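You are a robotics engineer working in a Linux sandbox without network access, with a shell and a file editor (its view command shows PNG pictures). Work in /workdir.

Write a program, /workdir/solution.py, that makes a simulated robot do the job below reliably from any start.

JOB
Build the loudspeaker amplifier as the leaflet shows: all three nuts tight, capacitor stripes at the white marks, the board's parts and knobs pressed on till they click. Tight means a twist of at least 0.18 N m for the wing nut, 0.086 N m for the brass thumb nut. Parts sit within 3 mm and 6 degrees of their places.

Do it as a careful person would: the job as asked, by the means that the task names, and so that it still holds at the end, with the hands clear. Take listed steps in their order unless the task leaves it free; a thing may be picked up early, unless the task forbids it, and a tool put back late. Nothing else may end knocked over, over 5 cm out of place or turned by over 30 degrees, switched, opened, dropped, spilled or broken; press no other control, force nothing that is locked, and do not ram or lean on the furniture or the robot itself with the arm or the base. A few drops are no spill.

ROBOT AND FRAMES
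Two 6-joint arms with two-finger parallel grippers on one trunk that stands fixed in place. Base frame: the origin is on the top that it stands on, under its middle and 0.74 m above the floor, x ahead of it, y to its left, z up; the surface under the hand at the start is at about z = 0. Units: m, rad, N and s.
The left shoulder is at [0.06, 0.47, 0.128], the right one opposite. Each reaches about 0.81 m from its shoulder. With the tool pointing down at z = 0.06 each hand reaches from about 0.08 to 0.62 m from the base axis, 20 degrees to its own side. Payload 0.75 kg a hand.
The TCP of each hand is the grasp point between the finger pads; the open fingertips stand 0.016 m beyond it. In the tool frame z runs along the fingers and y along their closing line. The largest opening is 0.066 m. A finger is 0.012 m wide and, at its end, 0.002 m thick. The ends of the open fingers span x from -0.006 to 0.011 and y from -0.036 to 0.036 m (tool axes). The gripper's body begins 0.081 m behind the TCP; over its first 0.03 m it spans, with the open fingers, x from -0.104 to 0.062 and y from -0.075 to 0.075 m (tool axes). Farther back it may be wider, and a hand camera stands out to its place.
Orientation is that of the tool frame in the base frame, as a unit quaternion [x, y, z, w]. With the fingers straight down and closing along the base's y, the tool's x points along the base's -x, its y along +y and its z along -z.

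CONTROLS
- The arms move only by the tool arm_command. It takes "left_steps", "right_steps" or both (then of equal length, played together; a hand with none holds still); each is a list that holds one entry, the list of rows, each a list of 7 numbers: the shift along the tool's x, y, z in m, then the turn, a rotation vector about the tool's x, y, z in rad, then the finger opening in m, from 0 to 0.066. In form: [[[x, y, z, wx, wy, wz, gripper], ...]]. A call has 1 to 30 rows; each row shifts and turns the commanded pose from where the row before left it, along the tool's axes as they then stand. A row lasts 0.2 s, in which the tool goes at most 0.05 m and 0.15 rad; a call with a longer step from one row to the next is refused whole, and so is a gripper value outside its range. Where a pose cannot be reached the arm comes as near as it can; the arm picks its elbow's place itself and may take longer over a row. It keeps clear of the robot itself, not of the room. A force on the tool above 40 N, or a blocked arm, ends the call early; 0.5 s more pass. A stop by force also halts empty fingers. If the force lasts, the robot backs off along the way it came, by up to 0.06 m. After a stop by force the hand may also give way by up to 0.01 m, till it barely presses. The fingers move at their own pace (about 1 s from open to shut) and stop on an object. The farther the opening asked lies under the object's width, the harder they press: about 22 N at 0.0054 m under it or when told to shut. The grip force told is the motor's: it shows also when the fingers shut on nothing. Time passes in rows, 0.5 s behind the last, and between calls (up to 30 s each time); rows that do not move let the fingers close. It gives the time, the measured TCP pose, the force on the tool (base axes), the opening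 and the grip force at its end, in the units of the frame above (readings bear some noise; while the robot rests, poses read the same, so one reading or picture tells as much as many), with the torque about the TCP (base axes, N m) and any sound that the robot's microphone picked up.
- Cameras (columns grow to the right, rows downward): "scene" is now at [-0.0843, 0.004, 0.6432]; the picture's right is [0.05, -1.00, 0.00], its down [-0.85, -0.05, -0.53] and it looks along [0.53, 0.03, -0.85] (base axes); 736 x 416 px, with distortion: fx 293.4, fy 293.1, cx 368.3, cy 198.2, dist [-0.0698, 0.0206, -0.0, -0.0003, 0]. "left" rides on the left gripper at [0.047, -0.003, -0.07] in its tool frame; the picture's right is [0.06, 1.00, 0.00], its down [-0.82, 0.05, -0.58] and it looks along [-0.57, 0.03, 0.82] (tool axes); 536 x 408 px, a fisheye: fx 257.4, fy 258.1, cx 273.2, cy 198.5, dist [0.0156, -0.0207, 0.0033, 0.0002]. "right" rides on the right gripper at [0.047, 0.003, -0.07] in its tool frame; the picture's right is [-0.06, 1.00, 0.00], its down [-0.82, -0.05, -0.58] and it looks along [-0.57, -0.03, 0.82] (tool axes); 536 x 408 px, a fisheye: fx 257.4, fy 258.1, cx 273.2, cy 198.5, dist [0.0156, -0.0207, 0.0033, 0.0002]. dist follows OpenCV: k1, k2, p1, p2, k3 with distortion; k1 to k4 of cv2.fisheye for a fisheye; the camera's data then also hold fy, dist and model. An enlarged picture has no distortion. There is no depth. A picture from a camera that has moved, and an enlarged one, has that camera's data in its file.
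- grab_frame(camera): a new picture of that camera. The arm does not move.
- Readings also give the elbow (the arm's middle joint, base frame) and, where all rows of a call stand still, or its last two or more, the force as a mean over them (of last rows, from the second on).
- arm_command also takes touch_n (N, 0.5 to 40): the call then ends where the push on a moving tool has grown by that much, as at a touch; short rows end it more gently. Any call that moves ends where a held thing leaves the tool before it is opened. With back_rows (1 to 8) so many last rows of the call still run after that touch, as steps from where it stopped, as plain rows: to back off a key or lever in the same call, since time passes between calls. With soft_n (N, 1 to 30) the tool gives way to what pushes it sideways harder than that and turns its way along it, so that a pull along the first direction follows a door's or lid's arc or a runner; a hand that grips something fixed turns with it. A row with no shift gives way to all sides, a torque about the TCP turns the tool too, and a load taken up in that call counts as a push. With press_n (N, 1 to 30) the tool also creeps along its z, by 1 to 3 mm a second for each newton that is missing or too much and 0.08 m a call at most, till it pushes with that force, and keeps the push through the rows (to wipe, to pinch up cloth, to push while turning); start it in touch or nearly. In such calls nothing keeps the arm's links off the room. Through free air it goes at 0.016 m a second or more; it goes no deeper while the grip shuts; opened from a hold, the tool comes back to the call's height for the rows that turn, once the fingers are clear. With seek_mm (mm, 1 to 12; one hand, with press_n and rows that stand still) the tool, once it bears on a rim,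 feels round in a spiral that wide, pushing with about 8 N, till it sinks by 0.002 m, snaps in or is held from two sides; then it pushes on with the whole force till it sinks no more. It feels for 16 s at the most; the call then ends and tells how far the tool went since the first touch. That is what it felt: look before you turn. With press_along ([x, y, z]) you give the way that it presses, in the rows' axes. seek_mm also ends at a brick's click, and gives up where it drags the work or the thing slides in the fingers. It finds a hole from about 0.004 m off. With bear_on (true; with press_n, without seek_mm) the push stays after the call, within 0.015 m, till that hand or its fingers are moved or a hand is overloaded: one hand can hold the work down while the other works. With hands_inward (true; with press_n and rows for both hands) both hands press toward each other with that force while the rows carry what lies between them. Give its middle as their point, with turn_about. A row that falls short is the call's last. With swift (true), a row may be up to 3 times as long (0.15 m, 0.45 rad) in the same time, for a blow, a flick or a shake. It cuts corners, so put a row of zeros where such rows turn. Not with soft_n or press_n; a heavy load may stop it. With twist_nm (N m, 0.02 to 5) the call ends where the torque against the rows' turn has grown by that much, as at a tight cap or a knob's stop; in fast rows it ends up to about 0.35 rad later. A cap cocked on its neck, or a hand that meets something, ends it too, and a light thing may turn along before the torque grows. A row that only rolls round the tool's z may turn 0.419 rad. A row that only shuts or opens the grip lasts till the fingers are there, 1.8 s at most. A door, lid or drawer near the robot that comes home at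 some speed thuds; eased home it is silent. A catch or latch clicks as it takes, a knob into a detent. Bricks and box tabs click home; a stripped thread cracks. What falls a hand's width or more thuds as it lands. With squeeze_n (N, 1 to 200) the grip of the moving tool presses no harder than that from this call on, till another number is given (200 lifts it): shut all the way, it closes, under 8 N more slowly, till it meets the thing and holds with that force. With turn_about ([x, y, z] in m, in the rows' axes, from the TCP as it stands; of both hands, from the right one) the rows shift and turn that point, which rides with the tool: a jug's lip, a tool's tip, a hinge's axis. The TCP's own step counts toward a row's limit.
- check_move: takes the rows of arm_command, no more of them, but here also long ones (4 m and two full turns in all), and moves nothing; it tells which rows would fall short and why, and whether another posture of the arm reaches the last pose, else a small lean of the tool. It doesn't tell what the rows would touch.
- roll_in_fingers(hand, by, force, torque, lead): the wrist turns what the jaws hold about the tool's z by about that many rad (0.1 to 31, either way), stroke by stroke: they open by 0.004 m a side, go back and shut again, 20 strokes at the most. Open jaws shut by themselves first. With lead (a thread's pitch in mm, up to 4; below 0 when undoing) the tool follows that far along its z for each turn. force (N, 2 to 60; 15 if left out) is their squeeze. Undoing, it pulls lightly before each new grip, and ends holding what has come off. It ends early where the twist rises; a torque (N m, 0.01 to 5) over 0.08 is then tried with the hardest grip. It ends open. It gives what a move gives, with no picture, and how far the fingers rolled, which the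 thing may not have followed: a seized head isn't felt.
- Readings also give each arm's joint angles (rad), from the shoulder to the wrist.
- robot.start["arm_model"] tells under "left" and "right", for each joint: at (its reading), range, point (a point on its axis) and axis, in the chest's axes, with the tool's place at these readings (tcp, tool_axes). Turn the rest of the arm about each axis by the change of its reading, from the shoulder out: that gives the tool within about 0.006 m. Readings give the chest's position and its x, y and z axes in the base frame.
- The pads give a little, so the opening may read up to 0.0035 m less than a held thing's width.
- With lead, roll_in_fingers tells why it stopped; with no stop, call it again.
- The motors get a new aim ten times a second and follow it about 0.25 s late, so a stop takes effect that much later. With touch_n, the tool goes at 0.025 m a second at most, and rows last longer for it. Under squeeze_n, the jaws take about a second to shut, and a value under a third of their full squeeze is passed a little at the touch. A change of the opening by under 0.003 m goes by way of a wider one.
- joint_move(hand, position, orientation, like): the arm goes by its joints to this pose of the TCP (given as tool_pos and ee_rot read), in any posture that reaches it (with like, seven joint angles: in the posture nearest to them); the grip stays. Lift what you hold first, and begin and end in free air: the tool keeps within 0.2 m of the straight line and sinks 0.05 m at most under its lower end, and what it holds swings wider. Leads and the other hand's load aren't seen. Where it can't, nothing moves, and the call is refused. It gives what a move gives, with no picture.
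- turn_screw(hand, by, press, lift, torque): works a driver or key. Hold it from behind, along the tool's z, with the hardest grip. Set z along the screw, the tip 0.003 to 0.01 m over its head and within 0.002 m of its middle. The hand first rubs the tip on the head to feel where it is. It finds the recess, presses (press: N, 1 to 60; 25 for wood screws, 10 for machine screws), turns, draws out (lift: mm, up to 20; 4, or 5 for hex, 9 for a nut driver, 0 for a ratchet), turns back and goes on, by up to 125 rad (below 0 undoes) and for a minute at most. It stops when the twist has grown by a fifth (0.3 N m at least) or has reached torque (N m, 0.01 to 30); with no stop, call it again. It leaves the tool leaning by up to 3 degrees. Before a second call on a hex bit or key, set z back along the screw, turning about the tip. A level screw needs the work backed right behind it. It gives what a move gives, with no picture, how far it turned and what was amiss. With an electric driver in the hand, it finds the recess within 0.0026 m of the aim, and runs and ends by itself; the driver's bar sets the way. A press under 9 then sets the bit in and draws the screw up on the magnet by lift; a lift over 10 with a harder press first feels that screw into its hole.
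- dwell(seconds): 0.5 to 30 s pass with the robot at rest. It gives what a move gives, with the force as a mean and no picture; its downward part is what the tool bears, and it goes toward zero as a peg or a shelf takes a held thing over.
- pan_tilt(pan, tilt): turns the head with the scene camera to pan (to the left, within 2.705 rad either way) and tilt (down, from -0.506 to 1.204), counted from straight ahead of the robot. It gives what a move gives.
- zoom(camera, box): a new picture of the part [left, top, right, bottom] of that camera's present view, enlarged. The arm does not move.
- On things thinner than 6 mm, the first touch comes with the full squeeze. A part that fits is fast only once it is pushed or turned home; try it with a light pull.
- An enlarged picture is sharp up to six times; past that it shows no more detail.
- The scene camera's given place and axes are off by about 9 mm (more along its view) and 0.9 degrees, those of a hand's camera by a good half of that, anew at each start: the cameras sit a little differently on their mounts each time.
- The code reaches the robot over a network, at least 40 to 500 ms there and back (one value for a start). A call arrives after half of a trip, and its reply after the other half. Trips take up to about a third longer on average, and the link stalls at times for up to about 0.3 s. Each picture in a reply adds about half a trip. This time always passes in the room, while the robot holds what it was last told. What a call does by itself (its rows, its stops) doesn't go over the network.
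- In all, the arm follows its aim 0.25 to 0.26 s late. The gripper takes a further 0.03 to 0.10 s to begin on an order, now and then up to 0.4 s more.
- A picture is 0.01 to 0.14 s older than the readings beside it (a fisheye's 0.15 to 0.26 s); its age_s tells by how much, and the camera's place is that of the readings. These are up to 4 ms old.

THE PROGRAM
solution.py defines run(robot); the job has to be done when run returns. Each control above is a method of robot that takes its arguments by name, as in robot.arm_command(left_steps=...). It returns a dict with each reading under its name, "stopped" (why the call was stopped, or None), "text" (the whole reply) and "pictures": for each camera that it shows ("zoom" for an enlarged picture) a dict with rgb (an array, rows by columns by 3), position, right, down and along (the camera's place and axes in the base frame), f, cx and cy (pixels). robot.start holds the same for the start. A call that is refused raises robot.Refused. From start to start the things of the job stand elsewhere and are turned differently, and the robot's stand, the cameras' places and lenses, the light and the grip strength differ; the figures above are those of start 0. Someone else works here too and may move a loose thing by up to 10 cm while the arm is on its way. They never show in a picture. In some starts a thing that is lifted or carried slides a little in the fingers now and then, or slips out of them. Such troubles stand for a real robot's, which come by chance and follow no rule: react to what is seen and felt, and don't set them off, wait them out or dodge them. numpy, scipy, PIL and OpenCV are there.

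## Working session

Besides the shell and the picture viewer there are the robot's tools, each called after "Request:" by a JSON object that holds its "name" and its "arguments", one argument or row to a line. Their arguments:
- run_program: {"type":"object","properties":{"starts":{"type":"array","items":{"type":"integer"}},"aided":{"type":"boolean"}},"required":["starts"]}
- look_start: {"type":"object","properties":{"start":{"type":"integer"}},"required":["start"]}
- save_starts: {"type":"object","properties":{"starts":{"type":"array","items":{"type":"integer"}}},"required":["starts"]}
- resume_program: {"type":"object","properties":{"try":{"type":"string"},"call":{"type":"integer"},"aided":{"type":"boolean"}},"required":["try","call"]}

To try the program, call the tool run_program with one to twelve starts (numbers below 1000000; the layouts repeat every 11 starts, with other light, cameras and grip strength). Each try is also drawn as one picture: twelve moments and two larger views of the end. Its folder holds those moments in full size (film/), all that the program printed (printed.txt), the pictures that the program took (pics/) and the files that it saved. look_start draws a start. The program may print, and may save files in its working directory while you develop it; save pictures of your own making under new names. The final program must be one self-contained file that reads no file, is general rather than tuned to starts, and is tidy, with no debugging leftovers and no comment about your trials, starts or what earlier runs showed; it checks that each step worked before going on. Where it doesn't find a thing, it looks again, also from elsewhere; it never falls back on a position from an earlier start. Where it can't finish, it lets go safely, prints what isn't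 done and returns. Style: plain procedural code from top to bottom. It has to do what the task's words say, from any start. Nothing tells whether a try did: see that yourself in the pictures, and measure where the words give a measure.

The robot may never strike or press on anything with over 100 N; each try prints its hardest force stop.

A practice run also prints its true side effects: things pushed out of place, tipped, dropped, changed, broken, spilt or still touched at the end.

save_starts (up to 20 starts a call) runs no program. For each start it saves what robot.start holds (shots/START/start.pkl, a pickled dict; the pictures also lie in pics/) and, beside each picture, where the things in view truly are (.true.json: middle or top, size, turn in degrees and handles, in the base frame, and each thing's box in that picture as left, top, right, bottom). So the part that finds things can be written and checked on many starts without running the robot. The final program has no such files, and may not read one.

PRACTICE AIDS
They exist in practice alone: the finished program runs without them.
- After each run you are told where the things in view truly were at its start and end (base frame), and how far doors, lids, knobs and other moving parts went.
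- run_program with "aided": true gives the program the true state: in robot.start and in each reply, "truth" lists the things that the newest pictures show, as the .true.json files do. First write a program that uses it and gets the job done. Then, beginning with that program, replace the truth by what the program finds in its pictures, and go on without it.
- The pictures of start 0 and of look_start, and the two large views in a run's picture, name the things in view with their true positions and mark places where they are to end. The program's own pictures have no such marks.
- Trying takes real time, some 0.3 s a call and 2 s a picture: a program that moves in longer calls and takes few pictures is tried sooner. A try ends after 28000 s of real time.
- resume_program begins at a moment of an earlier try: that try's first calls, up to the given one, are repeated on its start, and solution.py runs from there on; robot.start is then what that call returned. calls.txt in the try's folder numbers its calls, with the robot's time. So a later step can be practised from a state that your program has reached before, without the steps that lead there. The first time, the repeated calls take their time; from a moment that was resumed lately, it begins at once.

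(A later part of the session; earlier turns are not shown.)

```bash
cd /workdir && cat src/f_arms.py src/g_clearance.py src/h_sight.py; cat dev/lab.py dev/load.py dev/s1.py dev/s4.py; cat mk.sh
```

```text
# ---------------------------------------------------------------- the arms

SHOULDERS = {'left': np.array([0.06, 0.47, 0.128]), 'right': np.array([0.06, -0.47, 0.128])}
JOINTS_LOW = np.array([-2.6, -1.1, 0.44, -2.0, 0.3, -2.88])
JOINTS_HIGH = np.array([2.6, 1.17, 2.9, 2.0, 2.14, 2.88])
WIDEST = 0.066
ARMS = {}


def turned(axis, angle):
    c, s, zero = np.cos(angle), np.sin(angle), 0 * angle
    rows = [[c, zero, s], [zero, zero + 1, zero], [-s, zero, c]] if axis == 'y' else [[c, -s, zero], [s, c, zero], [zero, zero, zero + 1]]
    return np.moveaxis(np.array(rows), (0, 1), (-2, -1))


def links(hand, joints):
    """The ideal arm's tool pose, and the places of its upper arm's corner, its elbow and its wrist."""
    q = np.moveaxis(joints, -1, 0)
    upper = turned('z', q[0]) @ turned('y', q[1])
    fore = upper @ turned('y', q[2])
    corner = SHOULDERS[hand] + 0.3 * upper[..., 2]
    elbow = corner + 0.0595 * upper[..., 0]
    wrist = elbow + 0.3 * fore[..., 2]
    pose = np.zeros(joints.shape[:-1] + (4, 4))
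    pose[..., :3, :3] = fore @ turned('z', q[3]) @ turned('y', q[4]) @ turned('z', q[5])
    pose[..., :3, 3], pose[..., 3, 3] = wrist + 0.2 * pose[..., :3, 2], 1
    return pose, corner, elbow, wrist


def ideal_joints(hand, pose):
    """The ideal arm's joint angles for a tool pose; out of reach, those of the arm stretched towards it."""
    x, y, z = np.moveaxis(pose[..., :3, 3] - 0.2 * pose[..., :3, 2] - SHOULDERS[hand], -1, 0)
    upper, kink = np.hypot(0.0595, 0.3), np.arctan2(0.0595, 0.3)
    bend = np.arccos(np.clip((x * x + y * y + z * z - upper ** 2 - 0.09) / (0.6 * upper), -1, 1))
    waist = np.arctan2(y, x)
    shoulder = np.arctan2(np.hypot(x, y), z) - np.arctan2(0.3 * np.sin(bend), upper + 0.3 * np.cos(bend)) - kink
    rest = np.swapaxes(turned('z', waist) @ turned('y', shoulder + bend + kink), -1, -2) @ pose[..., :3, :3]
    return np.stack([waist, shoulder, bend + kink, np.arctan2(rest[..., 1, 2], rest[..., 0, 2]),
                     np.arccos(np.clip(rest[..., 2, 2], -1, 1)), np.arctan2(rest[..., 2, 1], -rest[..., 2, 0])], -1)


def tool_pose(hand, joints=None):
    """Where the fingers truly are at these joint readings (or at the latest ones)."""
    arm = ARMS[hand]
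    return arm['base'] @ links(hand, (arm['joints'] if joints is None else joints) + arm['offsets'])[0] @ arm['tool']


def joints_for(hand, pose):
    arm = ARMS[hand]
    return ideal_joints(hand, inv(arm['base']) @ pose @ inv(arm['tool'])) - arm['offsets']


def within_limits(hand, joints):
    true = joints + ARMS[hand]['offsets']
    return ((true > JOINTS_LOW) & (true < JOINTS_HIGH)).all(-1)


def read_pose(reply, hand):
    return frame(Rotation.from_quat(reply[hand + '_ee_rot']).as_matrix(), reply[hand + '_tool_pos'])


def take_readings(reply):
    for hand, arm in ARMS.items():
        if hand + '_tool_pos' in reply:
            arm.update(joints=ideal_joints(hand, read_pose(reply, hand)), width=reply[hand + '_width'])


def call(control, **arguments):
    reply = getattr(WORLD['robot'], control)(**arguments)
    take_readings(reply)
    note_call(control, arguments, reply)  # DBG
    return reply


def aim_for(hand, joints, way):
    """The pose to command so that joints which sag and drag, having last moved this way, end at these readings."""
    reach = 0.3 * np.sin(joints[1]) + 0.06 * np.cos(joints[1]) + 0.3 * np.sin(joints[1] + joints[2]) - 0.4
    sag = np.array([0, -6 - 60 * reach, 1 + 35 * reach, 0, -2, 0])
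    drag = np.array([1.8, 10 + 15 * reach, 5, 2.2, 2.8, 2.8])
    return links(hand, joints + (sag + way * drag) / 1000)[0]


def row_between(start, end, opening):
    step = inv(start) @ end
    return [*map(float, step[:3, 3]), *map(float, rotation_vector(step)), float(opening)]


def follow(hand, path, rest=0, **options):
    """Moves through joint readings, a row for each, and then rests so many rows. Gives why it stopped, if it did."""
    arm = ARMS[hand]
    for first in range(0, len(path), 27):
        part = np.vstack([arm['joints'], path[first:first + 27]])
        aim, rows = aim_for(hand, part[0], arm['way']), []
        for index in range(1, len(part)):
            change = part[min(index + 2, len(part) - 1)] - part[max(index - 3, 0)]
            arm['way'] = np.where(abs(change) > 0.0007, np.sign(change), arm['way'])
            goal = aim_for(hand, part[index], arm['way'])
            rows.append(row_between(aim, goal, arm['opening']))
            aim = goal
        rows += [row_between(aim, aim, arm['opening'])] * (rest if first + 27 >= len(path) else 0)
        stopped = call('arm_command', **{hand + '_steps': [split_rows(rows)]}, **options)['stopped']
        if stopped:
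            arm['way'] = np.zeros(6)
            return stopped
    return None


def split_rows(rows):
    """Halves the rows that are longer than a row may be."""
    short = []
    for *step, opening in rows:
        parts = 2 if norm(step[:3]) > 0.049 or norm(step[3:]) > 0.148 else 1
        short += [[value / parts for value in step] + [opening]] * parts
    return short[:30]


def glide(hand, goal, speed=0.05, rest=0, **options):
    """Moves the tool along a straight line."""
    start = tool_pose(hand)
    twist = twist_between(start, goal)
    count = int(max(norm(twist[:3]) / (0.2 * speed), norm(twist[3:]) / 0.1)) + 1
    poses = np.array([nudged(start, twist * (index + 1) / count) for index in range(count)])
    return follow(hand, joints_for(hand, poses), rest, **options)


def settle(hand, goal, tolerance=0.5 * MM, tries=3):
    """Brings the tool from nearby onto a pose, by its readings."""
    for _ in range(tries):
        twist = twist_between(tool_pose(hand), goal)
        if norm(twist[:2]) < tolerance and abs(twist[2]) < 2 * tolerance and norm(twist[3:]) < 0.02:
            return
        glide(hand, goal, 0.006, rest=1)


def stand(hand, count, **options):
    return call('arm_command', **{hand + '_steps': [[[0.0] * 6 + [float(ARMS[hand]['opening'])]] * count]}, **options)


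def set_grip(hand, opening):
    ARMS[hand]['opening'] = min(opening, WIDEST)
    stand(hand, 3)


def raised(pose, height):
    return shift(z=height) @ pose


# ---------------------------------------------------------------- keeping clear

def body_balls():
    """Balls (x, y, z, radius in the tool frame) round the gripper's body, with a margin."""
    balls = [(x, y, -93, 20) for x in (-17, 17) for y in np.linspace(-63, 63, 7)]
    balls += [(x, y, z, 19) for x, z in ((-103, -115), (-85, -122), (-68, -132), (-45, -125)) for y in (-12, 12)]
    return np.array(balls + [(51, 0, -89, 17), (-12, 0, -125, 36), (0, 0, -165, 34), (0, 0, -200, 36)]) * MM


def finger_balls():
    """Balls that fill one finger, with y counted from its tip's inner face."""
    balls = []
    for z in (15.3, 12.5, 9, 4.5, -1.5, -9, -18, -30):
        inner, outer = 0.1 * (16 - z), 1.4 + 0.45 * (16 - z)
        low, high, radius = -1.9 - 0.365 * (16 - z), 8.05 + 0.195 * (16 - z), (outer - inner) / 2
        count = int((high - low - 2 * radius) / (radius + 2)) + 2
        balls += [(x, inner + radius, z, radius) for x in np.linspace(low + radius, high - radius, count)]
    return np.array(balls + [(x, 20, z, 14) for x in (-16, 0, 16) for z in (-50, -68)]) * MM


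BODY_BALLS, FINGER_BALLS = body_balls(), finger_balls()


def hand_balls(opening, held=None):
    fingers = FINGER_BALLS + [0, opening / 2, 0, 0]
    balls = [BODY_BALLS, fingers, fingers * [1, -1, 1, 1]]
    if held:
        shape = SHAPES[held['kind']]
        points = moved(held['grip'], shape['point'][::len(shape['point']) // 50])
        balls.append(np.c_[points, np.zeros(len(points))])
    return np.vstack(balls)


def bulk(thing):
    """Solids, in the base frame, that enclose a loose thing."""
    kind, pose = thing['kind'], thing['pose']
    solids = [solid for solid in SOLIDS[kind] if solid[1][:, 2].max() > 0.005 or solid[1][:, 2].min() < 0]
    if kind != 'board':
        low, high = SHAPES[kind]['low'] / MM, SHAPES[kind]['high'] / MM
        upright_round = (PARTS[kind][2] == 0 or kind == 'capacitor') and abs(pose[2, 2]) > 0.99
        solids = [box('side', 0, 0, *(high - low)[:2], low[2], high[2], high[1] * upright_round)]
    return [(paint, moved(pose, corners), radius) for paint, corners, radius in solids]


def room(but=None, margin=2.5 * MM):
    """All that a hand could hit, grown by a margin; the surfaces that things rest on are grown less."""
    solids = [box('side', 300, 0, 2000, 2000, -100, 0)] + WORLD['obstacles']
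    solids += [(paint, moved(WORLD[kind], corners), radius) for kind in FIXTURES[1:] for paint, corners, radius in SOLIDS[kind]]
    solids += [solid for thing in WORLD['things'] if thing is not but and thing['pose'] is not None for solid in bulk(thing)]
    shape = shape_of(solids, None)
    offset = shape['offset'] + margin
    offset[:, 1] -= margin - 0.2 * MM
    return dict(shape, offset=offset, radius=np.where(shape['radius'] > 0, shape['radius'] + margin, 10.0))


def gaps(hand, joints, balls, space):
    """For each posture and each ball of the hand and the arm: its centre and its distance from the nearest solid."""
    arm = ARMS[hand]
    pose, corner, elbow, wrist = links(hand, joints + arm['offsets'])
    pose = arm['base'] @ pose @ arm['tool']
    limbs = [SHOULDERS[hand] + (corner - SHOULDERS[hand]) * share for share in (0.6, 0.8, 1)]
    limbs += [elbow + (wrist - elbow) * share for share in np.linspace(0, 0.85, 6)]
    centres = np.concatenate([balls[:, :3] @ np.swapaxes(pose[:, :3, :3], 1, 2) + pose[:, None, :3, 3],
                              moved(arm['base'], np.stack(limbs, 1))], 1).astype(np.float32)
    radii = np.r_[balls[:, 3], np.full(len(limbs), 0.042)]
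    points = centres.reshape(-1, 3)
    distance = np.full(len(points), 0.1, np.float32)
    low = np.nonzero(points[:, 2] < 0.11)[0]
    for normal, offset, middle, radius, extent in zip(*(space[key] for key in ('normal', 'offset', 'middle', 'radius', 'extent'))):
        use = low if middle[2] < 0.07 else slice(None)
        if extent > 0.2 or norm(pose[:, :2, 3] - middle[:2], axis=1).min() < 0.25 + extent:
            reach = (normal.astype(np.float32) @ points[use].T - offset.astype(np.float32)[:, None]).max(0)
            if radius < 1:
                reach = np.maximum(reach, np.hypot(points[use, 0] - middle[0], points[use, 1] - middle[1]) - radius)
            distance[use] = np.minimum(distance[use], reach)
    return centres, distance.reshape(len(joints), -1) - radii


def sweep(hand, corners, pace=0.033):
    """Joint readings along straight lines between postures, so close that the tool moves at most pace at a time."""
    path = []
    for start, end in zip(corners, corners[1:]):
        poses = links(hand, np.linspace(start, end, 9))[0]
        travel = norm(np.diff(poses[:, :3, 3], axis=0), axis=1).max()
        turn = norm(np.diff(poses[:, :3, :3], axis=0), axis=(1, 2)).max() / np.sqrt(2)
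        path += list(np.linspace(start, end, int(8 * max(travel, turn * 0.27) / pace) + 2)[1:])


def route(hand, goal):
    """Postures by way of which the arm gets to the goal with room to spare, or None."""
    arm = ARMS[hand]
    start, space = arm['joints'], room(arm['held'], 0.0)
    balls = hand_balls(max(arm['opening'], arm['width']), arm['held'])
    lifts = [np.array([0, shoulder, elbow, 0, 0, 0]) for shoulder, elbow in
             ((0, 0), (-0.05, 0), (0, -0.15), (-0.12, 0), (0.1, -0.4), (-0.22, 0), (0.25, -0.7), (-0.35, 0), (-0.4, 0.3))]
    ways = [[start, goal]] + [[start, start + lifts[a], goal + lifts[b], goal]
                              for a, b in sorted(np.ndindex(len(lifts), len(lifts)), key=sum)[1:]]
    rest = joints_for(hand, rest_pose(hand))
    ways += [[start, start + lifts[a], rest, goal + lifts[b], goal] for a in (3, 4) for b in (3, 4)]
    best, best_slack = None, -0.012
    for way in ways:
        if not all(ARMS[hand]['offsets'][2] + corner[2] > 0.3 for corner in way[1:]):
            continue
        centres, gap = gaps(hand, np.vstack([start, sweep(hand, way, 0.016)]), balls, space)
        needed = np.minimum(*(gap[end] - 0.002 + 0.3 * norm(centres - centres[end], axis=2) for end in (0, -1)))
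        slack = (gap - np.minimum(needed, 0.02)).min()
        if slack > best_slack:
            best, best_slack = way, slack
        if slack >= 0:
            break
    note('route', hand, best and len(best), round(best_slack * 1000, 1))  # DBG
    return best


def rest_pose(hand):
    side = np.sign(SHOULDERS[hand][1])
    return shift(0.28, 0.42 * side, 0.27) @ about_z(-0.2 * side) @ about_y(np.pi)


def travel(hand, pose, rest=1):
    """Takes the tool through free air to a pose; the other arm makes way first."""
    for other in ARMS:
        if other != hand and norm(tool_pose(other)[:3, 3] - rest_pose(other)[:3, 3]) > 0.03:
            drive(other, rest_pose(other), 0)
    drive(hand, pose, rest)


def drive(hand, pose, rest):
    way = route(hand, joints_for(hand, pose))
    if way is None:
        raise RuntimeError('there is no clear way for the arm')
    if follow(hand, sweep(hand, way), rest):
        raise RuntimeError('the arm was stopped on its way')


# ---------------------------------------------------------------- taking pictures

def camera_pose(data):
    left, _, right = np.linalg.svd(np.array([data['right'], data['down'], data['along']]).T)
    return frame(left @ right, data['position'])


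def enlarged(camera, left, top, width, height):
    data = call('zoom', camera=camera, box=[float(value) for value in (left, top, left + width, top + height)])['pictures']['zoom']
    return dict(rgb=data['rgb'], f=data['f'], centre=np.array([data['cx'], data['cy']]), pose=camera_pose(data))


def scene_picture(points):
    """A sharp picture from the head of the part of the bench that holds these points, pieced from enlargements."""
    lens = WORLD['scene lens']
    seen = moved(inv(camera_pose(lens)), points)
    matrix = np.array([[lens['f'], 0, lens['cx']], [0, lens['fy'], lens['cy']], [0, 0, 1]])
    spots = cv2.projectPoints(seen, np.zeros(3), np.zeros(3), matrix, np.array(lens['dist'], float))[0][:, 0]
    whole = np.array(lens['rgb'].shape[1::-1])
    size = whole * max(1 / 6, lens['f'] / 1750)
    low, high = np.clip(spots.min(0), 0, whole - size), np.clip(spots.max(0) - size, 0, whole - size)
    starts = [np.linspace(a, max(a, b), int(np.ceil(max(b - a, 0) / (0.96 * side))) + 1) for a, b, side in zip(low, high, size)]
    tiles = [enlarged('scene', left, top, *size) for top in starts[1] for left in starts[0]]
    f = min(tile['f'] for tile in tiles)
    centre = f * np.max([tile['centre'] / tile['f'] for tile in tiles], 0)
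    width, height = (centre + f * np.max([(whole - tile['centre']) / tile['f'] for tile in tiles], 0)).astype(int)
    rgb = np.full((height, width, 3), (150, 120, 90), np.uint8)
    for tile in tiles:
        scale = f / tile['f']
        cv2.warpAffine(tile['rgb'], np.c_[scale * np.eye(2), centre - scale * tile['centre']], (int(width), int(height)),
< truncated lines 316-321 >
...one)."""
    arm = ARMS[hand]
    lens = arm['lens']
    low, high = lens['cx'] - np.array([170, 170 + lens['cx'] - lens['cy']]), np.array([lens['cx'] + 170, lens['cy'] + 150])
    if points is not None:
        seen = moved(inv(tool_pose(hand) @ arm['mount']), points)
        spots = [lens['cx'], lens['cy']] + unit(seen[:, :2]) * lens['f'] * np.arctan2(norm(seen[:, :2], axis=1), seen[:, 2])[:, None]
        low, high = np.clip(spots.min(0) - margin, [60, 0], [400, 300]), np.clip(spots.max(0) + margin, [130, 70], [476, 380])
    side = np.clip((high - low).max(), 90, 360)
    picture = enlarged(hand, *np.clip((low + high - side) / 2, [40, 0], [496 - side, 408 - side]), side, side)
    arm['joints'] = ideal_joints(hand, picture['pose'] @ inv(arm['told mount']))
    return dict(picture, pose=tool_pose(hand) @ arm['mount'], gain=arm['gain'])


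def corners_of(shape, pose, margin=0.0):
    return moved(pose, np.where(np.indices((2, 2, 2)).reshape(3, -1).T, shape['low'] - margin, shape['high'] + margin))


def fingers_of(hand):
    return shape_of(finger_solids(max(ARMS[hand]['width'], 0.0)), 0.5, -20), tool_pose(hand)


def held_by(hand):
    held = ARMS[hand]['held']
    return [(SHAPES[held['kind']], tool_pose(hand) @ held['grip'])] if held else []


def spread_about(point, pose, shifts, turns):
    """A belief about a pose whose spreads hold at a point away from its origin."""
    lever = np.eye(6)
    lever[:3, 3:] = np.cross(np.eye(3), point - pose[:3, 3]).T
    return lever.T @ spread(shifts, turns) @ lever


# ---------------------------------------------------------------- getting to know the arms

def wake(robot):
    WORLD.update(robot=robot, things=[], obstacles=[])
    for hand in SHOULDERS:
        lens = robot.start['pictures'][hand]
        mount = inv(read_pose(robot.start, hand)) @ camera_pose(lens)
        ARMS[hand] = {'lens': lens, 'told mount': mount, 'mount': mount, 'gain': np.full(3, 1 / 255, np.float32),
                      'base': np.eye(4), 'offsets': np.zeros(6), 'tool': np.eye(4), 'way': np.zeros(6),
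                      'opening': WIDEST, 'held': None, 'views': []}
    take_readings(robot.start)


def find_mount(hand):
    """Finds how the hand's camera sits, from the fingers that it sees."""
    arm = ARMS[hand]
    belief, worst = spread(4, 0.35), 1.0
    for opening, spans in ((WIDEST, (40, 30, 20, 10, 5, 3, 2)), (0.03, (8, 5, 3, 2))):
        set_grip(hand, opening)
        shape, pose = fingers_of(hand)
        picture = hand_picture(hand, moved(pose, [(0, y, z) for y in (-0.04, 0.04) for z in (0.016, -0.015)]))
        picture['pose'] = arm['mount']
        found = fit(picture, shape, np.eye(4), belief, spans=spans)
        arm['mount'] = inv(found['pose']) @ arm['mount']
        belief, worst = belief + found['weight'] / 4, min(worst, found['score'])
    note('mount', hand, round(worst, 2), (twist_between(arm['told mount'], arm['mount']) * 1000).round(1))  # DBG
    set_grip(hand, WIDEST)
    return worst > 0.45


def view_poses(hand, count, dice):
    """Varied poses, well clear of everything, from which the hand's camera sees the chassis."""
    poses = []
    for _ in range(600):
        target = moved(WORLD['chassis'], [dice.uniform(-0.11, 0.11), dice.uniform(-0.05, 0.05), 0])
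        outward = np.arctan2(*(target - SHOULDERS[hand])[1::-1])
        pose = (about_z(outward) @ frame(rotation([dice.uniform(-0.6, 0.6), dice.uniform(-0.75, 0.25), 0]))
                @ about_z(dice.uniform(-2.7, 2.7)) @ about_y(np.pi))
        camera = pose @ ARMS[hand]['mount']
        poses.append(shift(*target - camera[:3, 3] - camera[:3, 2] * dice.uniform(0.16, 0.27)) @ pose)
    poses = np.array(poses)
    joints = joints_for(hand, poses)
    sight = (poses @ ARMS[hand]['mount'])[:, 2, 2]
    good = within_limits(hand, joints) & (abs(joints[:, 3]) < 1.2) & (joints[:, 2] > 0.55) & (sight < -0.55)
    good[good] = gaps(hand, joints[good], hand_balls(WIDEST), room())[1].min(1) > 0.03
    chosen = [np.argmax(good)]
    while len(chosen) < min(count, good.sum()):
        apart = norm((joints[:, None] - joints[chosen]) * [2, 2, 1.5, 1.2, 1.2, 0.4], axis=2).min(1)
        chosen.append(np.argmax(apart * good))
    return poses[sorted(chosen, key=lambda index: joints[index, 5])]


def bench_view(hand, unsure):
    """Finds the tool's true pose from the chassis, the trays and the mat in a wide picture, and keeps it."""
    arm, chassis = ARMS[hand], WORLD['chassis']
    picture, loose = hand_picture(hand), things_in_place()
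    shape, _ = fingers_of(hand)
    spot, paint, _ = faces(picture, SHAPES['chassis'], chassis, [fingers_of(hand)])
    columns, rows = spot[paint == PAINT['grey']].astype(int).T
    if len(rows) < 15:
        return
    picture['gain'] = white_balance(picture['rgb'][rows, columns])
    starts = [picture['pose']]
    if unsure:
        poses = search(picture, SHAPES['chassis'], [chassis @ about_z(a) for a in np.linspace(-0.09, 0.09, 7)], 0.04,
                       [fingers_of(hand)] + loose, 50)
        starts += [chassis @ inv(pose) @ picture['pose'] for pose in poses[:2]]
    best = dict(score=0.5)
    for camera in starts:
        for spans in ((16, 12, 9, 7, 5), (4, 3, 2)):
            found = fit(dict(picture, pose=camera), WORLD['bench'], np.eye(4), spread_about(chassis[:3, 3], np.eye(4), 15, 3),
                        loose + [(shape, camera @ inv(arm['mount']))], spans)
            camera = inv(found['pose']) @ camera
        if found['score'] > best['score'] and found['count'] > 60:
            best = dict(found, pose=camera @ inv(arm['mount']), joints=arm['joints'], gain=picture['gain'])
    if 'joints' in best:
        floor = inv(spread_about(best['pose'][:3, 3], np.eye(4), 0.5, 0.08))
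        arm['views'].append(dict(best, root=np.linalg.cholesky(inv(4 * inv(best['weight'] + np.eye(6)) + floor)).T))
        arm['gain'] = np.median([view['gain'] for view in arm['views']], 0)
    note('view', hand, round(best['score'], 2), 'joints' in best and (twist_between(tool_pose(hand), best['pose']) * 1000).round(1))  # DBG


def fit_arm(hand):
    """Sets the arm's errors (its joints' offsets, how it stands, how its fingers sit) to agree with the views."""
    arm = ARMS[hand]
    spreads = np.array([15, 10, 15, 30, 22, 40, 12, 12, 2, 3, 3, 0.1, 0.8, 0.6, 1.5, 3, 3, 2]) / 1000
    stand_point = shift(*SHOULDERS[hand])

    def misses(errors):
        scaled = errors * spreads
        arm.update(offsets=scaled[:6], base=nudged(stand_point, scaled[6:12]) @ inv(stand_point), tool=nudged(np.eye(4), scaled[12:]))
        each = [view['root'] @ twist_between(np.eye(4), view['pose'] @ inv(tool_pose(hand, view['joints']))) for view in arm['views']]
        return np.concatenate([miss / (1 + (miss @ miss) / 30) ** 0.35 for miss in each] + [errors])

    arm['errors'] = least_squares(misses, arm.get('errors', np.zeros(18)), diff_step=None, max_nfev=15).x
    misses(arm['errors'])


def calibrate(hand):
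    """Learns where the hand truly is for its readings, from views of the bench."""
    arm, dice = ARMS[hand], np.random.default_rng(0)
    for count in (9, 5, 5):
        for pose in view_poses(hand, count, dice):
            travel(hand, pose, rest=2)
            bench_view(hand, len(arm['views']) < 4)
            if arm['views']:
                fit_arm(hand)
        if len(arm['views']) >= 7:
            note('arm', hand, (arm['offsets'] * 1000).round(), arm['gain'] * 255)  # DBG
            return
    raise RuntimeError(f'the {hand} hand\'s camera does not find the chassis')
import sys,os,time,pickle,glob
sys.path.insert(0,'/workdir/dev')
for _f in sorted(glob.glob('/workdir/src/*.py')): exec(compile(open(_f).read(),_f,'exec'))
exec(open('/workdir/dev/load.py').read())
from mont import mont
np.set_printoptions(precision=3,suppress=True,linewidth=170)
def topic(p,gain=(1,1,1)):
    return dict(rgb=p['rgb'],f=p['f'],centre=np.array([p['cx'],p['cy']]),pose=frame(np.array([p['right'],p['down'],p['along']]).T@np.eye(3),p['position']),gain=np.array(gain,'f')/255)
def ortho(p):
    u,_,v=np.linalg.svd(p['pose'][:3,:3]);p['pose'][:3,:3]=u@v;return p
def draw(pic,things,scale=1,others=(),crop=True,step=3,margin=1.15,size=None):
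    E=[outline(pic,s,T,[t for j,t in enumerate(things) if j!=i]+list(others),step) for i,(s,T) in enumerate(things)]
    im=pic['rgb'][:,:,::-1];o=np.zeros(2,int)
    sp=np.vstack([e['spot'] for e in E])
    if crop and len(sp):
        c=(sp.min(0)+sp.max(0))/2;h=(sp.max(0)-sp.min(0))/2*margin+6
        if size: h[:]=h.max()
        o=np.maximum(c-h,0).astype(int);e=(c+h).astype(int);im=im[o[1]:e[1],o[0]:e[0]]
    if size: scale=size/max(im.shape[:2])
    im=cv2.resize(im,None,fx=scale,fy=scale,interpolation=cv2.INTER_CUBIC if scale>1 else cv2.INTER_AREA)
    for e in E:
        if len(e['spot'])==0: continue
        off,m=match_edges(pic,e,2)
        for s,a,b in zip((e['spot']-o+0.5)*scale-0.5,off,m):
            cv2.circle(im,tuple(int(v) for v in s*8),7,(0,255,0) if abs(a)<1 and b>0.3 else (255,0,255),-1,cv2.LINE_AA,3)
    return im
def show(ims,cols=3,w=1800): mont(ims,'/workdir/pics/a.png',cols,w)
def rdpose(r,h):
    from scipy.spatial.transform import Rotation as Ro
    return frame(Ro.from_quat(r[h+'_ee_rot']).as_matrix(),r[h+'_tool_pos'])

from scipy.spatial import cKDTree
def fitdims(build,par,views,free=None,rounds=(6,4,3,2,2),prior=1.5,verbose=True,step=3):
    """views: dicts pic,pose,belief,others,w,key (views with one key share the pose)"""
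    par=dict(par);free=list(par) if free is None else free;p0=dict(par);n=len(free);G={}
    for i,v in enumerate(views): v.setdefault('exp',v['pose'].copy());G.setdefault(v.get('key',i),[]).append(v)
    mk=lambda p,v:build(p,v) if build.__code__.co_varnames[1:2]==("v",) else build(p)
    for span in rounds:
        cache={};data=[]
        for g in G.values():
            rows=[]
            for v in g:
                ck=v.get('w')
                if ck not in cache: cache[ck]=mk(par,v),[mk(dict(par,**{k:par[k]+1e-5}),v) for k in free]
                sh,D=cache[ck];pic=v['pic']
                e=outline(pic,sh,v['pose'],v.get('others',()),step);v['score']=0
                if len(e['spot'])<8: continue
                off,m=match_edges(pic,e,span);v['score']=np.mean(m/(1+(off/1.2)**4))
                eye=moved(inv(v['pose']),pic['pose'][:3,3])
                def loc(s):
                    l=s['point'];side=s['side'][:,None];away=(eye-l)*[1,1,0];sh_=np.minimum(s['radius'][s['owner'],None]*abs(side)/norm(away,axis=1)[:,None],1)
                    return l+sh_**2*away+side*sh_*np.sqrt(1-sh_**2)*np.cross(UP,away)
                L=loc(sh);idx=cKDTree(L).query(e['local'])[1]
                Jp=edge_slopes(pic,moved(v['pose'],e['local']),e['normal'],v['pose'][:3,3])
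                Jd=np.array([(Jp[:,:3]*((loc(d)[idx]-L[idx])@v['pose'][:3,:3].T)).sum(1)/1e-5 if len(d['point'])==len(L) else 0*off for d in D]).reshape(n,len(off)).T
                rows.append(np.c_[Jp,Jd,off,m])
            if rows: data.append([g,np.vstack(rows),np.zeros(6)])
        d=np.zeros(n)
        for sc in(span,span/2,span/3,span/4):
            A=np.eye(n)/prior**2;b=np.array([p0[k]-par[k] for k in free])/prior**2;keep=[]
            for g,R,x in data:
                v=g[0];Jp,Jd,off,m=R[:,:6],R[:,6:-2],R[:,-2],R[:,-1];w=m/(1+((off-Jp@x-Jd@d)/sc)**2)**2
                Hp=inv(Jp.T*w@Jp+v['belief']);X=Jd.T*w@Jp;gp=Jp.T@(w*off)+v['belief']@twist_between(v['pose'],v['exp'])
                A+=Jd.T*w@Jd-X@Hp@X.T;b+=Jd.T@(w*off)-X@Hp@gp;keep.append((Hp,X,gp))
            d=np.linalg.solve(A,b)
            for dat,(Hp,X,gp) in zip(data,keep): dat[2]=Hp@(gp-X.T@d)
        for k,x in zip(free,d): par[k]+=x
        for g,R,x in data:
            for v in g: v['pose']=nudged(v['pose'],x)
    sd=np.sqrt(np.diag(inv(A)))
    if verbose: print(' '.join('%s=%.2f(%.2f)'%(k,par[k],s) for k,s in zip(free,sd)),'| score %.2f'%np.mean([v['score'] for v in views]))
    return par
def note(*a): NOTES.append(a)
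NOTES=[]
def scenes(S=range(22,33)):
    for s in S:
        L,P=loadrun('010_start%d'%s);m=ortho(topic(mosaic([getpic(e) for e in P[1:17]])));yield s,m,L[-1]['truth']
import pickle,glob,json,cv2,numpy as np
def loadrun(run):
    d=sorted(glob.glob('/workdir/runs/%s*'%run))[-1]
    L=pickle.load(open(d+'/log.pkl','rb'))
    files=sorted(f for f in glob.glob(d+'/pics/*.png') if not f.split('/')[-1].startswith('000'))
    P=[e for e in L if e['kind']=='pic']
    assert len(P)==len(files),(len(P),len(files))
    for e,f in zip(P,files):
        e['pic']=list(e['pics'].values())[0];e['file']=f
    return L,P
def getpic(e):
    p=dict(e['pic'])
    if 'rgb' not in p: p['rgb']=cv2.imread(e['file'])[:,:,::-1].copy()
    return p
def mosaic(tiles,f=None):
    f=f or min(t['f'] for t in tiles)
    lo=np.min([[-t['cx']/t['f'],-t['cy']/t['f']] for t in tiles],0);hi=np.max([[(t['rgb'].shape[1]-t['cx'])/t['f'],(t['rgb'].shape[0]-t['cy'])/t['f']] for t in tiles],0)
    W,H=((hi-lo)*f).astype(int);cx,cy=-lo*f
    im=np.zeros((H,W,3),'u1');im[:]=(150,120,90)
    for t in tiles:
        s=f/t['f'];M=np.array([[s,0,cx-s*t['cx']],[0,s,cy-s*t['cy']]])
        cv2.warpAffine(t['rgb'],M,(W,H),im,cv2.INTER_LINEAR,cv2.BORDER_TRANSPARENT)
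    return dict(tiles[0],rgb=im,f=f,cx=cx,cy=cy)
exec(open('dev/lab.py').read())
SC=pickle.load(open('dev/scenecal2.pkl','rb'));ims=[];W={}
for s,m,tr in scenes([int(a) for a in sys.argv[1:]] or range(22,33)):
    t0=time.time();NOTES.clear();WORLD.clear();WORLD.update(things=[])
    ok=find_fixtures(m)
    print(s,ok,NOTES,twist_between(SC[s],m['pose'])*([1000]*3+[57.3]*3),m['gain']*255,np.round(WORLD.get('leaflets',0),2).tolist(),'%.1fs'%(time.time()-t0))
    if ok: ims.append(draw(shrunk(m,4),fixtures(),crop=False,step=4)[:380,:690]);W[s]=dict(WORLD),m['pose'],m['gain']
show(ims,3)
pickle.dump(W,open('dev/worlds.pkl','wb'))
exec(open('dev/lab.py').read())
W=pickle.load(open('dev/worlds.pkl','rb'));ims=[];OUT={}
for s,m,tr in scenes([int(a) for a in sys.argv[1:]] or range(22,33)):
    WORLD.clear();WORLD.update(W[s][0]);WORLD['things']=[];m['pose'],m['gain']=W[s][1:];t0=time.time();o=[]
    for kind in PARTS:
        NOTES.clear();f=find_kind(m,kind);n=PARTS[kind][0]
        for one in f[:n]: WORLD['things'].append(dict(kind=kind,pose=one['pose'],done=False))
        sc=sorted(NOTES[-1][2],reverse=True)
        o.append('%s%s %s|%s/%d'%('' if len(f)>=n else '!!',kind[:6],sc[:n],sc[n:n+1],len(sc)))
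    print(s,'%.0fs'%(time.time()-t0),' '.join(o).replace(' ',' ').replace('0.','.').replace(', ',','))
    OUT[s]=WORLD['things']
    for t in WORLD['things']:
        im=draw(m,[(SHAPES[t['kind']],t['pose'])],size=90,others=things_in_place(t)+fixtures(),step=6,margin=1.3);ims.append(im)
    while len(ims)%20: ims.append(ims[0]*0)
show(ims,20,1900);pickle.dump(OUT,open('dev/things.pkl','wb'))
#!/bin/sh
cd /workdir; cat "$@" > solution.py; python3 -m py_compile solution.py
```

```bash
cd /workdir && sed -n 12,50p src/h_sight.py; cat dev/base.py; cat dev/c1.py; cat dev/tab.py; python3 dev/tab.py | cut -c1-420 | head -60
```

```text
    return dict(rgb=data['rgb'], f=data['f'], centre=np.array([data['cx'], data['cy']]), pose=camera_pose(data))


def scene_picture(points):
    """A sharp picture from the head of the part of the bench that holds these points, pieced from enlargements."""
    lens = WORLD['scene lens']
    seen = moved(inv(camera_pose(lens)), points)
    matrix = np.array([[lens['f'], 0, lens['cx']], [0, lens['fy'], lens['cy']], [0, 0, 1]])
    spots = cv2.projectPoints(seen, np.zeros(3), np.zeros(3), matrix, np.array(lens['dist'], float))[0][:, 0]
    whole = np.array(lens['rgb'].shape[1::-1])
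    size = whole * max(1 / 6, lens['f'] / 1750)
    low, high = np.clip(spots.min(0), 0, whole - size), np.clip(spots.max(0) - size, 0, whole - size)
    starts = [np.linspace(a, max(a, b), int(np.ceil(max(b - a, 0) / (0.96 * side))) + 1) for a, b, side in zip(low, high, size)]
    tiles = [enlarged('scene', left, top, *size) for top in starts[1] for left in starts[0]]
    f = min(tile['f'] for tile in tiles)
    centre = f * np.max([tile['centre'] / tile['f'] for tile in tiles], 0)
    width, height = (centre + f * np.max([(whole - tile['centre']) / tile['f'] for tile in tiles], 0)).astype(int)
    rgb = np.full((height, width, 3), (150, 120, 90), np.uint8)
    for tile in tiles:
        scale = f / tile['f']
        cv2.warpAffine(tile['rgb'], np.c_[scale * np.eye(2), centre - scale * tile['centre']], (int(width), int(height)),
                       rgb, cv2.INTER_LINEAR, cv2.BORDER_TRANSPARENT)
    return dict(rgb=rgb, f=f, centre=centre, pose=WORLD['scene fix'] @ tiles[0]['pose'], gain=WORLD['scene gain'])


def hand_picture(hand, points=None, margin=12):
    """A picture from a hand's camera, enlarged to these points (or a wide one)."""
    arm = ARMS[hand]
    lens = arm['lens']
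    low, high = lens['cx'] - np.array([170, 170 + lens['cx'] - lens['cy']]), np.array([lens['cx'] + 170, lens['cy'] + 150])
    if points is not None:
        seen = moved(inv(tool_pose(hand) @ arm['mount']), points)
        spots = [lens['cx'], lens['cy']] + unit(seen[:, :2]) * lens['f'] * np.arctan2(norm(seen[:, :2], axis=1), seen[:, 2])[:, None]
        low, high = np.clip(spots.min(0) - margin, [60, 0], [400, 300]), np.clip(spots.max(0) + margin, [130, 70], [476, 380])
    side = np.clip((high - low).max(), 90, 360)
    picture = enlarged(hand, *np.clip((low + high - side) / 2, [40, 0], [496 - side, 408 - side]), side, side)
    arm['joints'] = ideal_joints(hand, picture['pose'] @ inv(arm['told mount']))
    return dict(picture, pose=tool_pose(hand) @ arm['mount'], gain=arm['gain'])

import numpy as np, cv2, time, pickle
from scipy.spatial.transform import Rotation as Ro
np.set_printoptions(precision=4,suppress=True,linewidth=170)
SH={'left':np.array([0.06,0.47,0.128]),'right':np.array([0.06,-0.47,0.128])}
L1=np.hypot(0.0595,0.3);A1=np.arctan2(0.0595,0.3)
def Rz(a): c,s=np.cos(a),np.sin(a);return np.array([[c,-s,0],[s,c,0],[0,0,1.]])
def Ry(a): c,s=np.cos(a),np.sin(a);return np.array([[c,0,s],[0,1.,0],[-s,0,c]])
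def Rx(a): c,s=np.cos(a),np.sin(a);return np.array([[1.,0,0],[0,c,-s],[0,s,c]])
def TT(R=None,p=(0,0,0)):
    T=np.eye(4)
    if R is not None: T[:3,:3]=R
    T[:3,3]=p;return T
inv=np.linalg.inv
def rv(R): return Ro.from_matrix(R[:3,:3]).as_rotvec()
def rm(v): return Ro.from_rotvec(v).as_matrix()
def chain(h,q):
    R1=Rz(q[0]);R2=R1@Ry(q[1]);R3=R2@Ry(q[2]);R4=R3@Rz(q[3]);R5=R4@Ry(q[4]);R6=R5@Rz(q[5])
    e=SH[h]+R2@[0.0595,0,0.3];w=e+0.3*R3[:,2];p=w+0.2*R6[:,2]
    return TT(R6,p),[SH[h],SH[h],e,w,w,w],[R1[:,2],R2[:,1],R3[:,1],R4[:,2],R5[:,1],R6[:,2]]
def fk(h,q): return chain(h,q)[0]
def jac(h,q):
    T,P,A=chain(h,q)
    return np.array([np.r_[np.cross(a,T[:3,3]-p),a] for p,a in zip(P,A)]).T
def ik(h,T):
    w=T[:3,3]-0.2*T[:3,2]-SH[h];q1=np.arctan2(w[1],w[0]);r=np.hypot(w[0],w[1]);d=np.hypot(r,w[2])
    c=(d*d-L1*L1-0.09)/(2*L1*0.3)
    if abs(c)>1: return None
    g=np.arccos(c);q2=np.arctan2(r,w[2])-np.arctan2(0.3*np.sin(g),L1+0.3*np.cos(g))-A1;q3=g+A1
    M=(Rz(q1)@Ry(q2+q3)).T@T[:3,:3]
    return np.array([q1,q2,q3,np.arctan2(M[1,2],M[0,2]),np.arccos(np.clip(M[2,2],-1,1)),np.arctan2(M[2,1],-M[2,0])])
def pose(r,h): return TT(Ro.from_quat(r[h+'_ee_rot']).as_matrix(),r[h+'_tool_pos'])
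def down(p,yaw=0,tilt=0,roll=0): return TT(Rz(yaw)@Ry(np.pi)@Ry(tilt)@Rx(roll),p)
def camT(pic): return TT(np.array([pic['right'],pic['down'],pic['along']]).T,pic['position'])
S={}
def init(robot):
    S.update(robot=robot,r=robot.start,log=[],npic=0)
    for h in SH: S[h]=dict(C=pose(robot.start,h),w=0.066)
def rec(kind,r,**k):
    e={a:b for a,b in r.items() if a not in('pictures',)};e.update(kind=kind,C={h:S[h]['C'].copy() for h in SH},**k)
    e['pics']=r.get('pictures')
    S['log'].append(e)
def save(): pickle.dump(S['log'],open('log.pkl','wb'))
def send(h,Ts,hold=1,**k):
    C=S[h]['C'];rows=[]
    for T in Ts:
        D=inv(C)@T;rows.append([*map(float,D[:3,3]),*map(float,rv(D)),S[h]['w']]);C=T
    rows+=[[0,0,0,0,0,0,S[h]['w']]]*hold
    for i in range(0,len(rows),30):
        r=S['robot'].arm_command(**{h+'_steps':[rows[i:i+30]]},**k)
        if r['stopped']: C=pose(r,h);print('STOP',r['stopped'][:100]);break
    S[h]['C']=C;S['r']=r;rec('move',r,hand=h,Ts=Ts,hold=hold);return r
def line(h,T,step=0.04,rstep=0.14,hold=1,**k):
    C=S[h]['C'];v=rv(C[:3,:3].T@T[:3,:3]);d=T[:3,3]-C[:3,3]
    n=max(1,int(np.ceil(max(np.linalg.norm(d)/step,np.linalg.norm(v)/rstep))))
    return send(h,[TT(C[:3,:3]@rm(v*i/n),C[:3,3]+d*i/n) for i in range(1,n+1)],hold,**k)
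def jmove(h,T,hold=1):
    a=ik(h,S[h]['C']);b=ik(h,T);n=1
    while True:
        Ts=[fk(h,a+(b-a)*i/n) for i in range(n+1)]
        if all(np.linalg.norm(x[:3,3]-y[:3,3])<0.045 and np.linalg.norm(rv(inv(x)@y))<0.145 for x,y in zip(Ts,Ts[1:])): break
        n+=1
    return send(h,Ts[1:],hold)
def grab(c,tag=''):
    r=S['robot'].grab_frame(camera=c);rec('pic',r,cam=c,tag=tag,read=S['r']);return r['pictures'][c]
def zoom(c,box,tag=''):
    r=S['robot'].zoom(camera=c,box=[float(b) for b in box]);rec('pic',r,cam=c,tag=tag,read=S['r']);return r['pictures']['zoom']
def project(pic,P,T=None):
    T=camT(pic) if T is None else T
    X=(np.atleast_2d(P)-T[:3,3])@T[:3,:3];x=X[:,:2]/X[:,2:]
    m=pic.get('model');k=pic.get('dist')
    if m=='fisheye':
        r=np.hypot(X[:,0],X[:,1])+1e-12;t=np.arctan2(r,X[:,2]);x=X[:,:2]*(t*(1+k[0]*t**2+k[1]*t**4+k[2]*t**6+k[3]*t**8)/r)[:,None]
    elif m=='radial':
        r2=(x**2).sum(1)[:,None];x=x*(1+k[0]*r2+k[1]*r2**2+k[4]*r2**3)
    return x*[pic['f'],pic.get('fy',pic['f'])]+[pic['cx'],pic['cy']]
def truth(name,r=None):
    return [t for t in (r or S['robot'].start)['truth'] if name in t['name']]
def camrec(tag,h=None):
    S['log'][-1]['pics']={k:{a:b for a,b in v.items() if a!='rgb'} for k,v in S['log'][-1]['pics'].items()}
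def run(robot):
    init(robot)
    rng=np.random.default_rng(int(abs(robot.start['left_ft_force'][0])*1000)+5)
    for h,s in(('left',1),('right',-1)):
        jmove(h,down([0.30,s*0.41,0.26],-s*0.2))
    S['r']=robot.pan_tilt(pan=0.0,tilt=1.0)
    sc=grab('scene','scene');camrec('')
    P=project(sc,[[x,y,0] for x in(-0.03,0.3,0.66) for y in(-0.42,0.58)])
    lo=P.min(0);hi=P.max(0);print(lo.round(),hi.round())
    for j in range(4):
        for i in range(4):
            u=100+i*119;v=78+j*66
            zoom('scene',[u,v,u+736/6,v+416/6],'tile');camrec('')
    ch=truth('chassis')[0];bd=truth('board')[0]
    for h,s in(('left',1),('right',-1)):
        for w in(0.012,0.04,0.066):
            S[h]['w']=w;send(h,[],hold=5);zoom(h,[273-150,230-150,273+150,230+150],'finger');camrec('')
        n=0;Q=[]
        while len(Q)<16:
            t=bd if(h=='left' and len(Q)%2) else ch
            c=np.array(t['centre'])*[1,1,0]+Rz(np.radians(t['yaw']))@[rng.uniform(-.3,.3)*t['size'][0],0,0]
            v=c[:2]-SH[h][:2]
            R=Rz(np.arctan2(v[1],v[0]))@rm([rng.uniform(-.6,.6),rng.uniform(-.7,.3),0])@down([0,0,0],rng.uniform(-2.6,2.6))[:3,:3]
            d=rng.uniform(0.17,0.3)
            cam=c-R@np.array([-0.574,0,0.819])*d;T=TT(R,cam-R@[0.047,0,-0.07])
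            q=ik(h,T)
            if q is None or q[2]<0.45 or q[4]<0.35 or q[4]>2.1 or abs(q[5])>2.8 or abs(q[3])>1.3 or q[1]<-0.4 or T[2,3]<0.115 or T[0,3]>0.42 or T[0,3]<0.12 or T[1,3]*s>0.42 or cam[2]<0.14 or (T@[-0.1,0,-0.1,1])[0]>0.5 or (T@[-0.1,0,-0.1,1])[2]<0.12: continue
            if np.hypot(*(T@[0,0,-0.12,1])[:2])<0.2: continue
            Q.append((q[5],T))
        Q.sort(key=lambda a:a[0])
        for _,T in Q:
            a=ik(h,S[h]['C']);b=ik(h,T)
            low=min(fk(h,a+(b-a)*f)[2,3] for f in np.linspace(0,1,9))
            if low<0.105:
                U=T.copy();C=S[h]['C'].copy();U[2,3]+=0.05;C[2,3]+=0.05
                if ik(h,U) is None or ik(h,C) is None: continue
                line(h,C,hold=0);jmove(h,U,hold=0)
            jmove(h,T,hold=2)
            zoom(h,[273-170,180-170,273+170,180+170],'cal');camrec('')
        jmove(h,down([0.30,s*0.41,0.26],-s*0.2))
    S['log'].append(dict(kind='start',truth=robot.start['truth']))
    save()
import json,numpy as np
for s in range(11):
    seen={}
    for c in ['scene','left','right']:
        for t in json.load(open(f'shots/{s}/pics/000_{c}.true.json'))['things']:
            seen[(t['name'],tuple(t['centre']))]=t
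    o=[]
    for k in sorted(seen):
        t=seen[k];c=t['centre'];rl=np.hypot(c[0]-.06,c[1]-.47);rr=np.hypot(c[0]-.06,c[1]+.47)
        o.append('%s(%d,%d,%d y%d%s %s%s)'%(t['name'].split()[-1][:5],c[0]*1e3,c[1]*1e3,t['foot_top_z'][0]*1e3,t['yaw'],' t%d'%t['tilt'] if t['tilt'] else '','L' if rl<.585 else '','R' if rr<.585 else ''))
    print(s,' '.join(o))
0 chass(375,-3,0 y-1 LR) sink(163,-329,0 y-100 t90 R) capac(465,-152,-2 y89 t90 R) capac(493,-210,0 y-150 R) nut(275,-195,14 y-90 R) nut(278,-121,14 y-94 R) disc(412,340,20 y-67 L) board(224,225,0 y-133 t9 L) card(365,-156,8 y-90 R) trans(454,132,0 y179 L) pad(374,428,20 y-67 L) space(367,-101,0 y85 R) space(391,108,0 y-73 L) space(398,-182,14 y-150 R) space(530,-193,-2 y69 t90 R) nut(275,-247,14 y-90 R)
1 chass(202,58,0 y-90 LR) sink(71,-240,0 y126 t90 R) capac(368,-37,0 y150 R) capac(427,-194,8 y-92 R) nut(85,0,0 y147 LR) nut(292,-190,14 y-92 R) disc(422,286,20 y-102 L) board(263,370,18 y-102 L) card(383,-153,8 y-92 R) trans(343,262,8 y-5 L) pad(442,380,20 y-102 L) space(140,-149,0 y107 R) space(149,-179,0 y82 R) space(374,51,0 y-20 L) space(401,-352,0 y174 R) nut(250,-236,14 y-67 R)
2 chass(301,-2,0 y1 LR) sink(351,-329,0 y72 t90 R) capac(466,-220,0 y-43 R) capac(475,-65,0 y-94 R) nut(239,-129,14 y30 R) nut(258,-190,14 y-88 R) disc(319,210,20 y-101 L) board(35,245,0 y42 t7 L) card(346,-147,8 y-88 R) trans(552,369,0 y33 L) pad(336,305,20 y-101 L) space(158,-213,0 y-32 R) space(188,-331,0 y179 R) space(428,-161,-3 y-103 t90 R) space(476,131,0 y47 L) nut(263,-263,14 y69 R)
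3 chass(305,57,0 y-85 LR) sink(123,-144,0 y105 t90 R) capac(410,-195,8 y-90 R) capac(410,-143,8 y-90 R) nut(93,-46,0 y-11 LR) nut(275,-184,14 y-22 R) disc(443,262,20 y-90 L) board(226,304,0 y-107 t15 L) card(365,-156,8 y-90 R) trans(585,399,0 y93 L) pad(443,358,20 y-90 L) space(181,-47,0 y84 LR) space(421,-31,0 y-16 R) space(469,25,0 y-175 ) space(514,-327,0 y-118 R) nut(180,-274,0 y-180 R)
4 chass(291,113,0 y-3 L) sink(116,-69,0 y68 t90 LR) capac(469,-90,0 y163 R) capac(475,-12,0 y-6 ) nut(231,-95,14 y-81 t5 R) nut(285,-165,14 y-23 R) disc(393,268,20 y-88 L) board(106,276,0 y4 t7 L) card(365,-106,8 y-90 R) trans(321,313,8 y-88 L) pad(389,364,20 y-88 L) space(73,78,0 y83 LR) space(204,-7,0 y-67 LR) space(328,-273,0 y37 R) space(529,-141,0 y31 R) nut(303,-205,14 y117 R)
5 chass(289,29,0 y176 LR) sink(416,-300,0 y166 t90 R) capac(400,-139,8 y-92 R) capac(488,-58,0 y-70 ) nut(263,-186,14 y-92 R) nut(265,-134,14 y-92 R) disc(443,260,20 y-90 L) board(198,218,0 y53 t8 L) card(354,-151,8 y-92 R) trans(562,359,0 y-58 L) pad(443,356,20 y-90 L) space(32,-102,0 y-148 LR) space(128,-299,0 y126 R) space(341,-191,14 y120 R) space(411,-193,14 y-44 R) nut(251,-286,0 y64 R)
6 chass(259,22,0 y3 LR) sink(448,-30,0 y-141 t90 ) capac(461,-119,0 y13 R) capac(486,-166,0 y-34 R) nut(232,-125,14 y-172 R) nut(275,-195,14 y-90 R) disc(409,245,20 y-94 L) board(199,269,8 y179 t11 L) card(365,-156,8 y-90 R) trans(332,361,8 y167 L) pad(416,341,20 y-94 L) space(127,-80,0 y-127 LR) space(145,180,0 y132 L) space(160,-88,0 y-107 LR) space(190,-249,-2 y-79 t90 R) nut(249,-302,0 y-42 R)
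7 chass(275,55,0 y-90 LR) sink(85,-170,0 y-3 t90 R) capac(432,-82,-2 y-3 t90 R) capac(462,-194,-4 y89 t90 R) nut(125,-71,0 y-115 LR) nut(241,-187,14 y163 R) disc(390,326,20 y-70 L) board(198,290,18 y-87 L) card(365,-156,8 y-90 R) trans(438,80,0 y155 L) pad(357,417,20 y-70 L) space(321,-196,14 y130 R) space(475,-263,0 y145 R) space(475,-1,0 y-112 ) space(549,-235,0 y-129 R) nut(243,-297,0 y77 R)
8 chass(280,80,0 y178 L) sink(117,-198,0 y-116 t90 R) capac(458,-54,0 y13 R) capac(474,-195,-2 y91 t90 R) nut(228,-169,14 y85 t5 R) nut(275,-195,14 y-90 R) disc(437,239,20 y-92 L) board(161,309,0 y52 t8 L) card(365,-156,8 y-90 R) trans(409,480,0 y148 L) pad(440,335,20 y-92 L) space(64,-244,0 y103 R) space(207,-306,0 y-156 R) space(326,-233,14 y19 R) space(396,-141,14 y-76 R) nut(275,-247,14 y-90 R)
9 chass(288,147,0 y-91 L) sink(446,210,0 y-158 t90 L) capac(410,-95,8 y-90 R) capac(410,-43,8 y-90 R) nut(165,-99,0 y66 LR) nut(234,-70,14 y-47 t5 LR) disc(429,424,20 y-82 L) board(251,449,18 y-82 L) card(365,-56,8 y-90 R) trans(608,489,0 y-31 L) pad(416,519,20 y-82 L) space(58,66,0 y73 LR) space(119,-170,0 y27 R) space(188,187,0 y55 L) space(215,-36,14 y89 LR) nut(236,-243,0 y-150 R)
10 chass(298,57,0 y-74 LR) sink(144,-63,0 y-6 t90 LR) capac(410,-195,8 y-90 R) capac(410,-143,8 y-90 R) nut(80,-10,0 y-119 LR) nut(212,-164,14 y-61 R) disc(432,291,20 y-88 L) board(234,313,18 y13 L) card(365,-156,8 y-90 R) trans(561,357,0 y85 L) pad(429,387,20 y-88 L) space(300,-310,0 y63 R) space(469,66,0 y12 L) space(478,-87,0 y-156 R) space(500,-270,0 y140 R) nut(190,-297,0 y127 R)
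```

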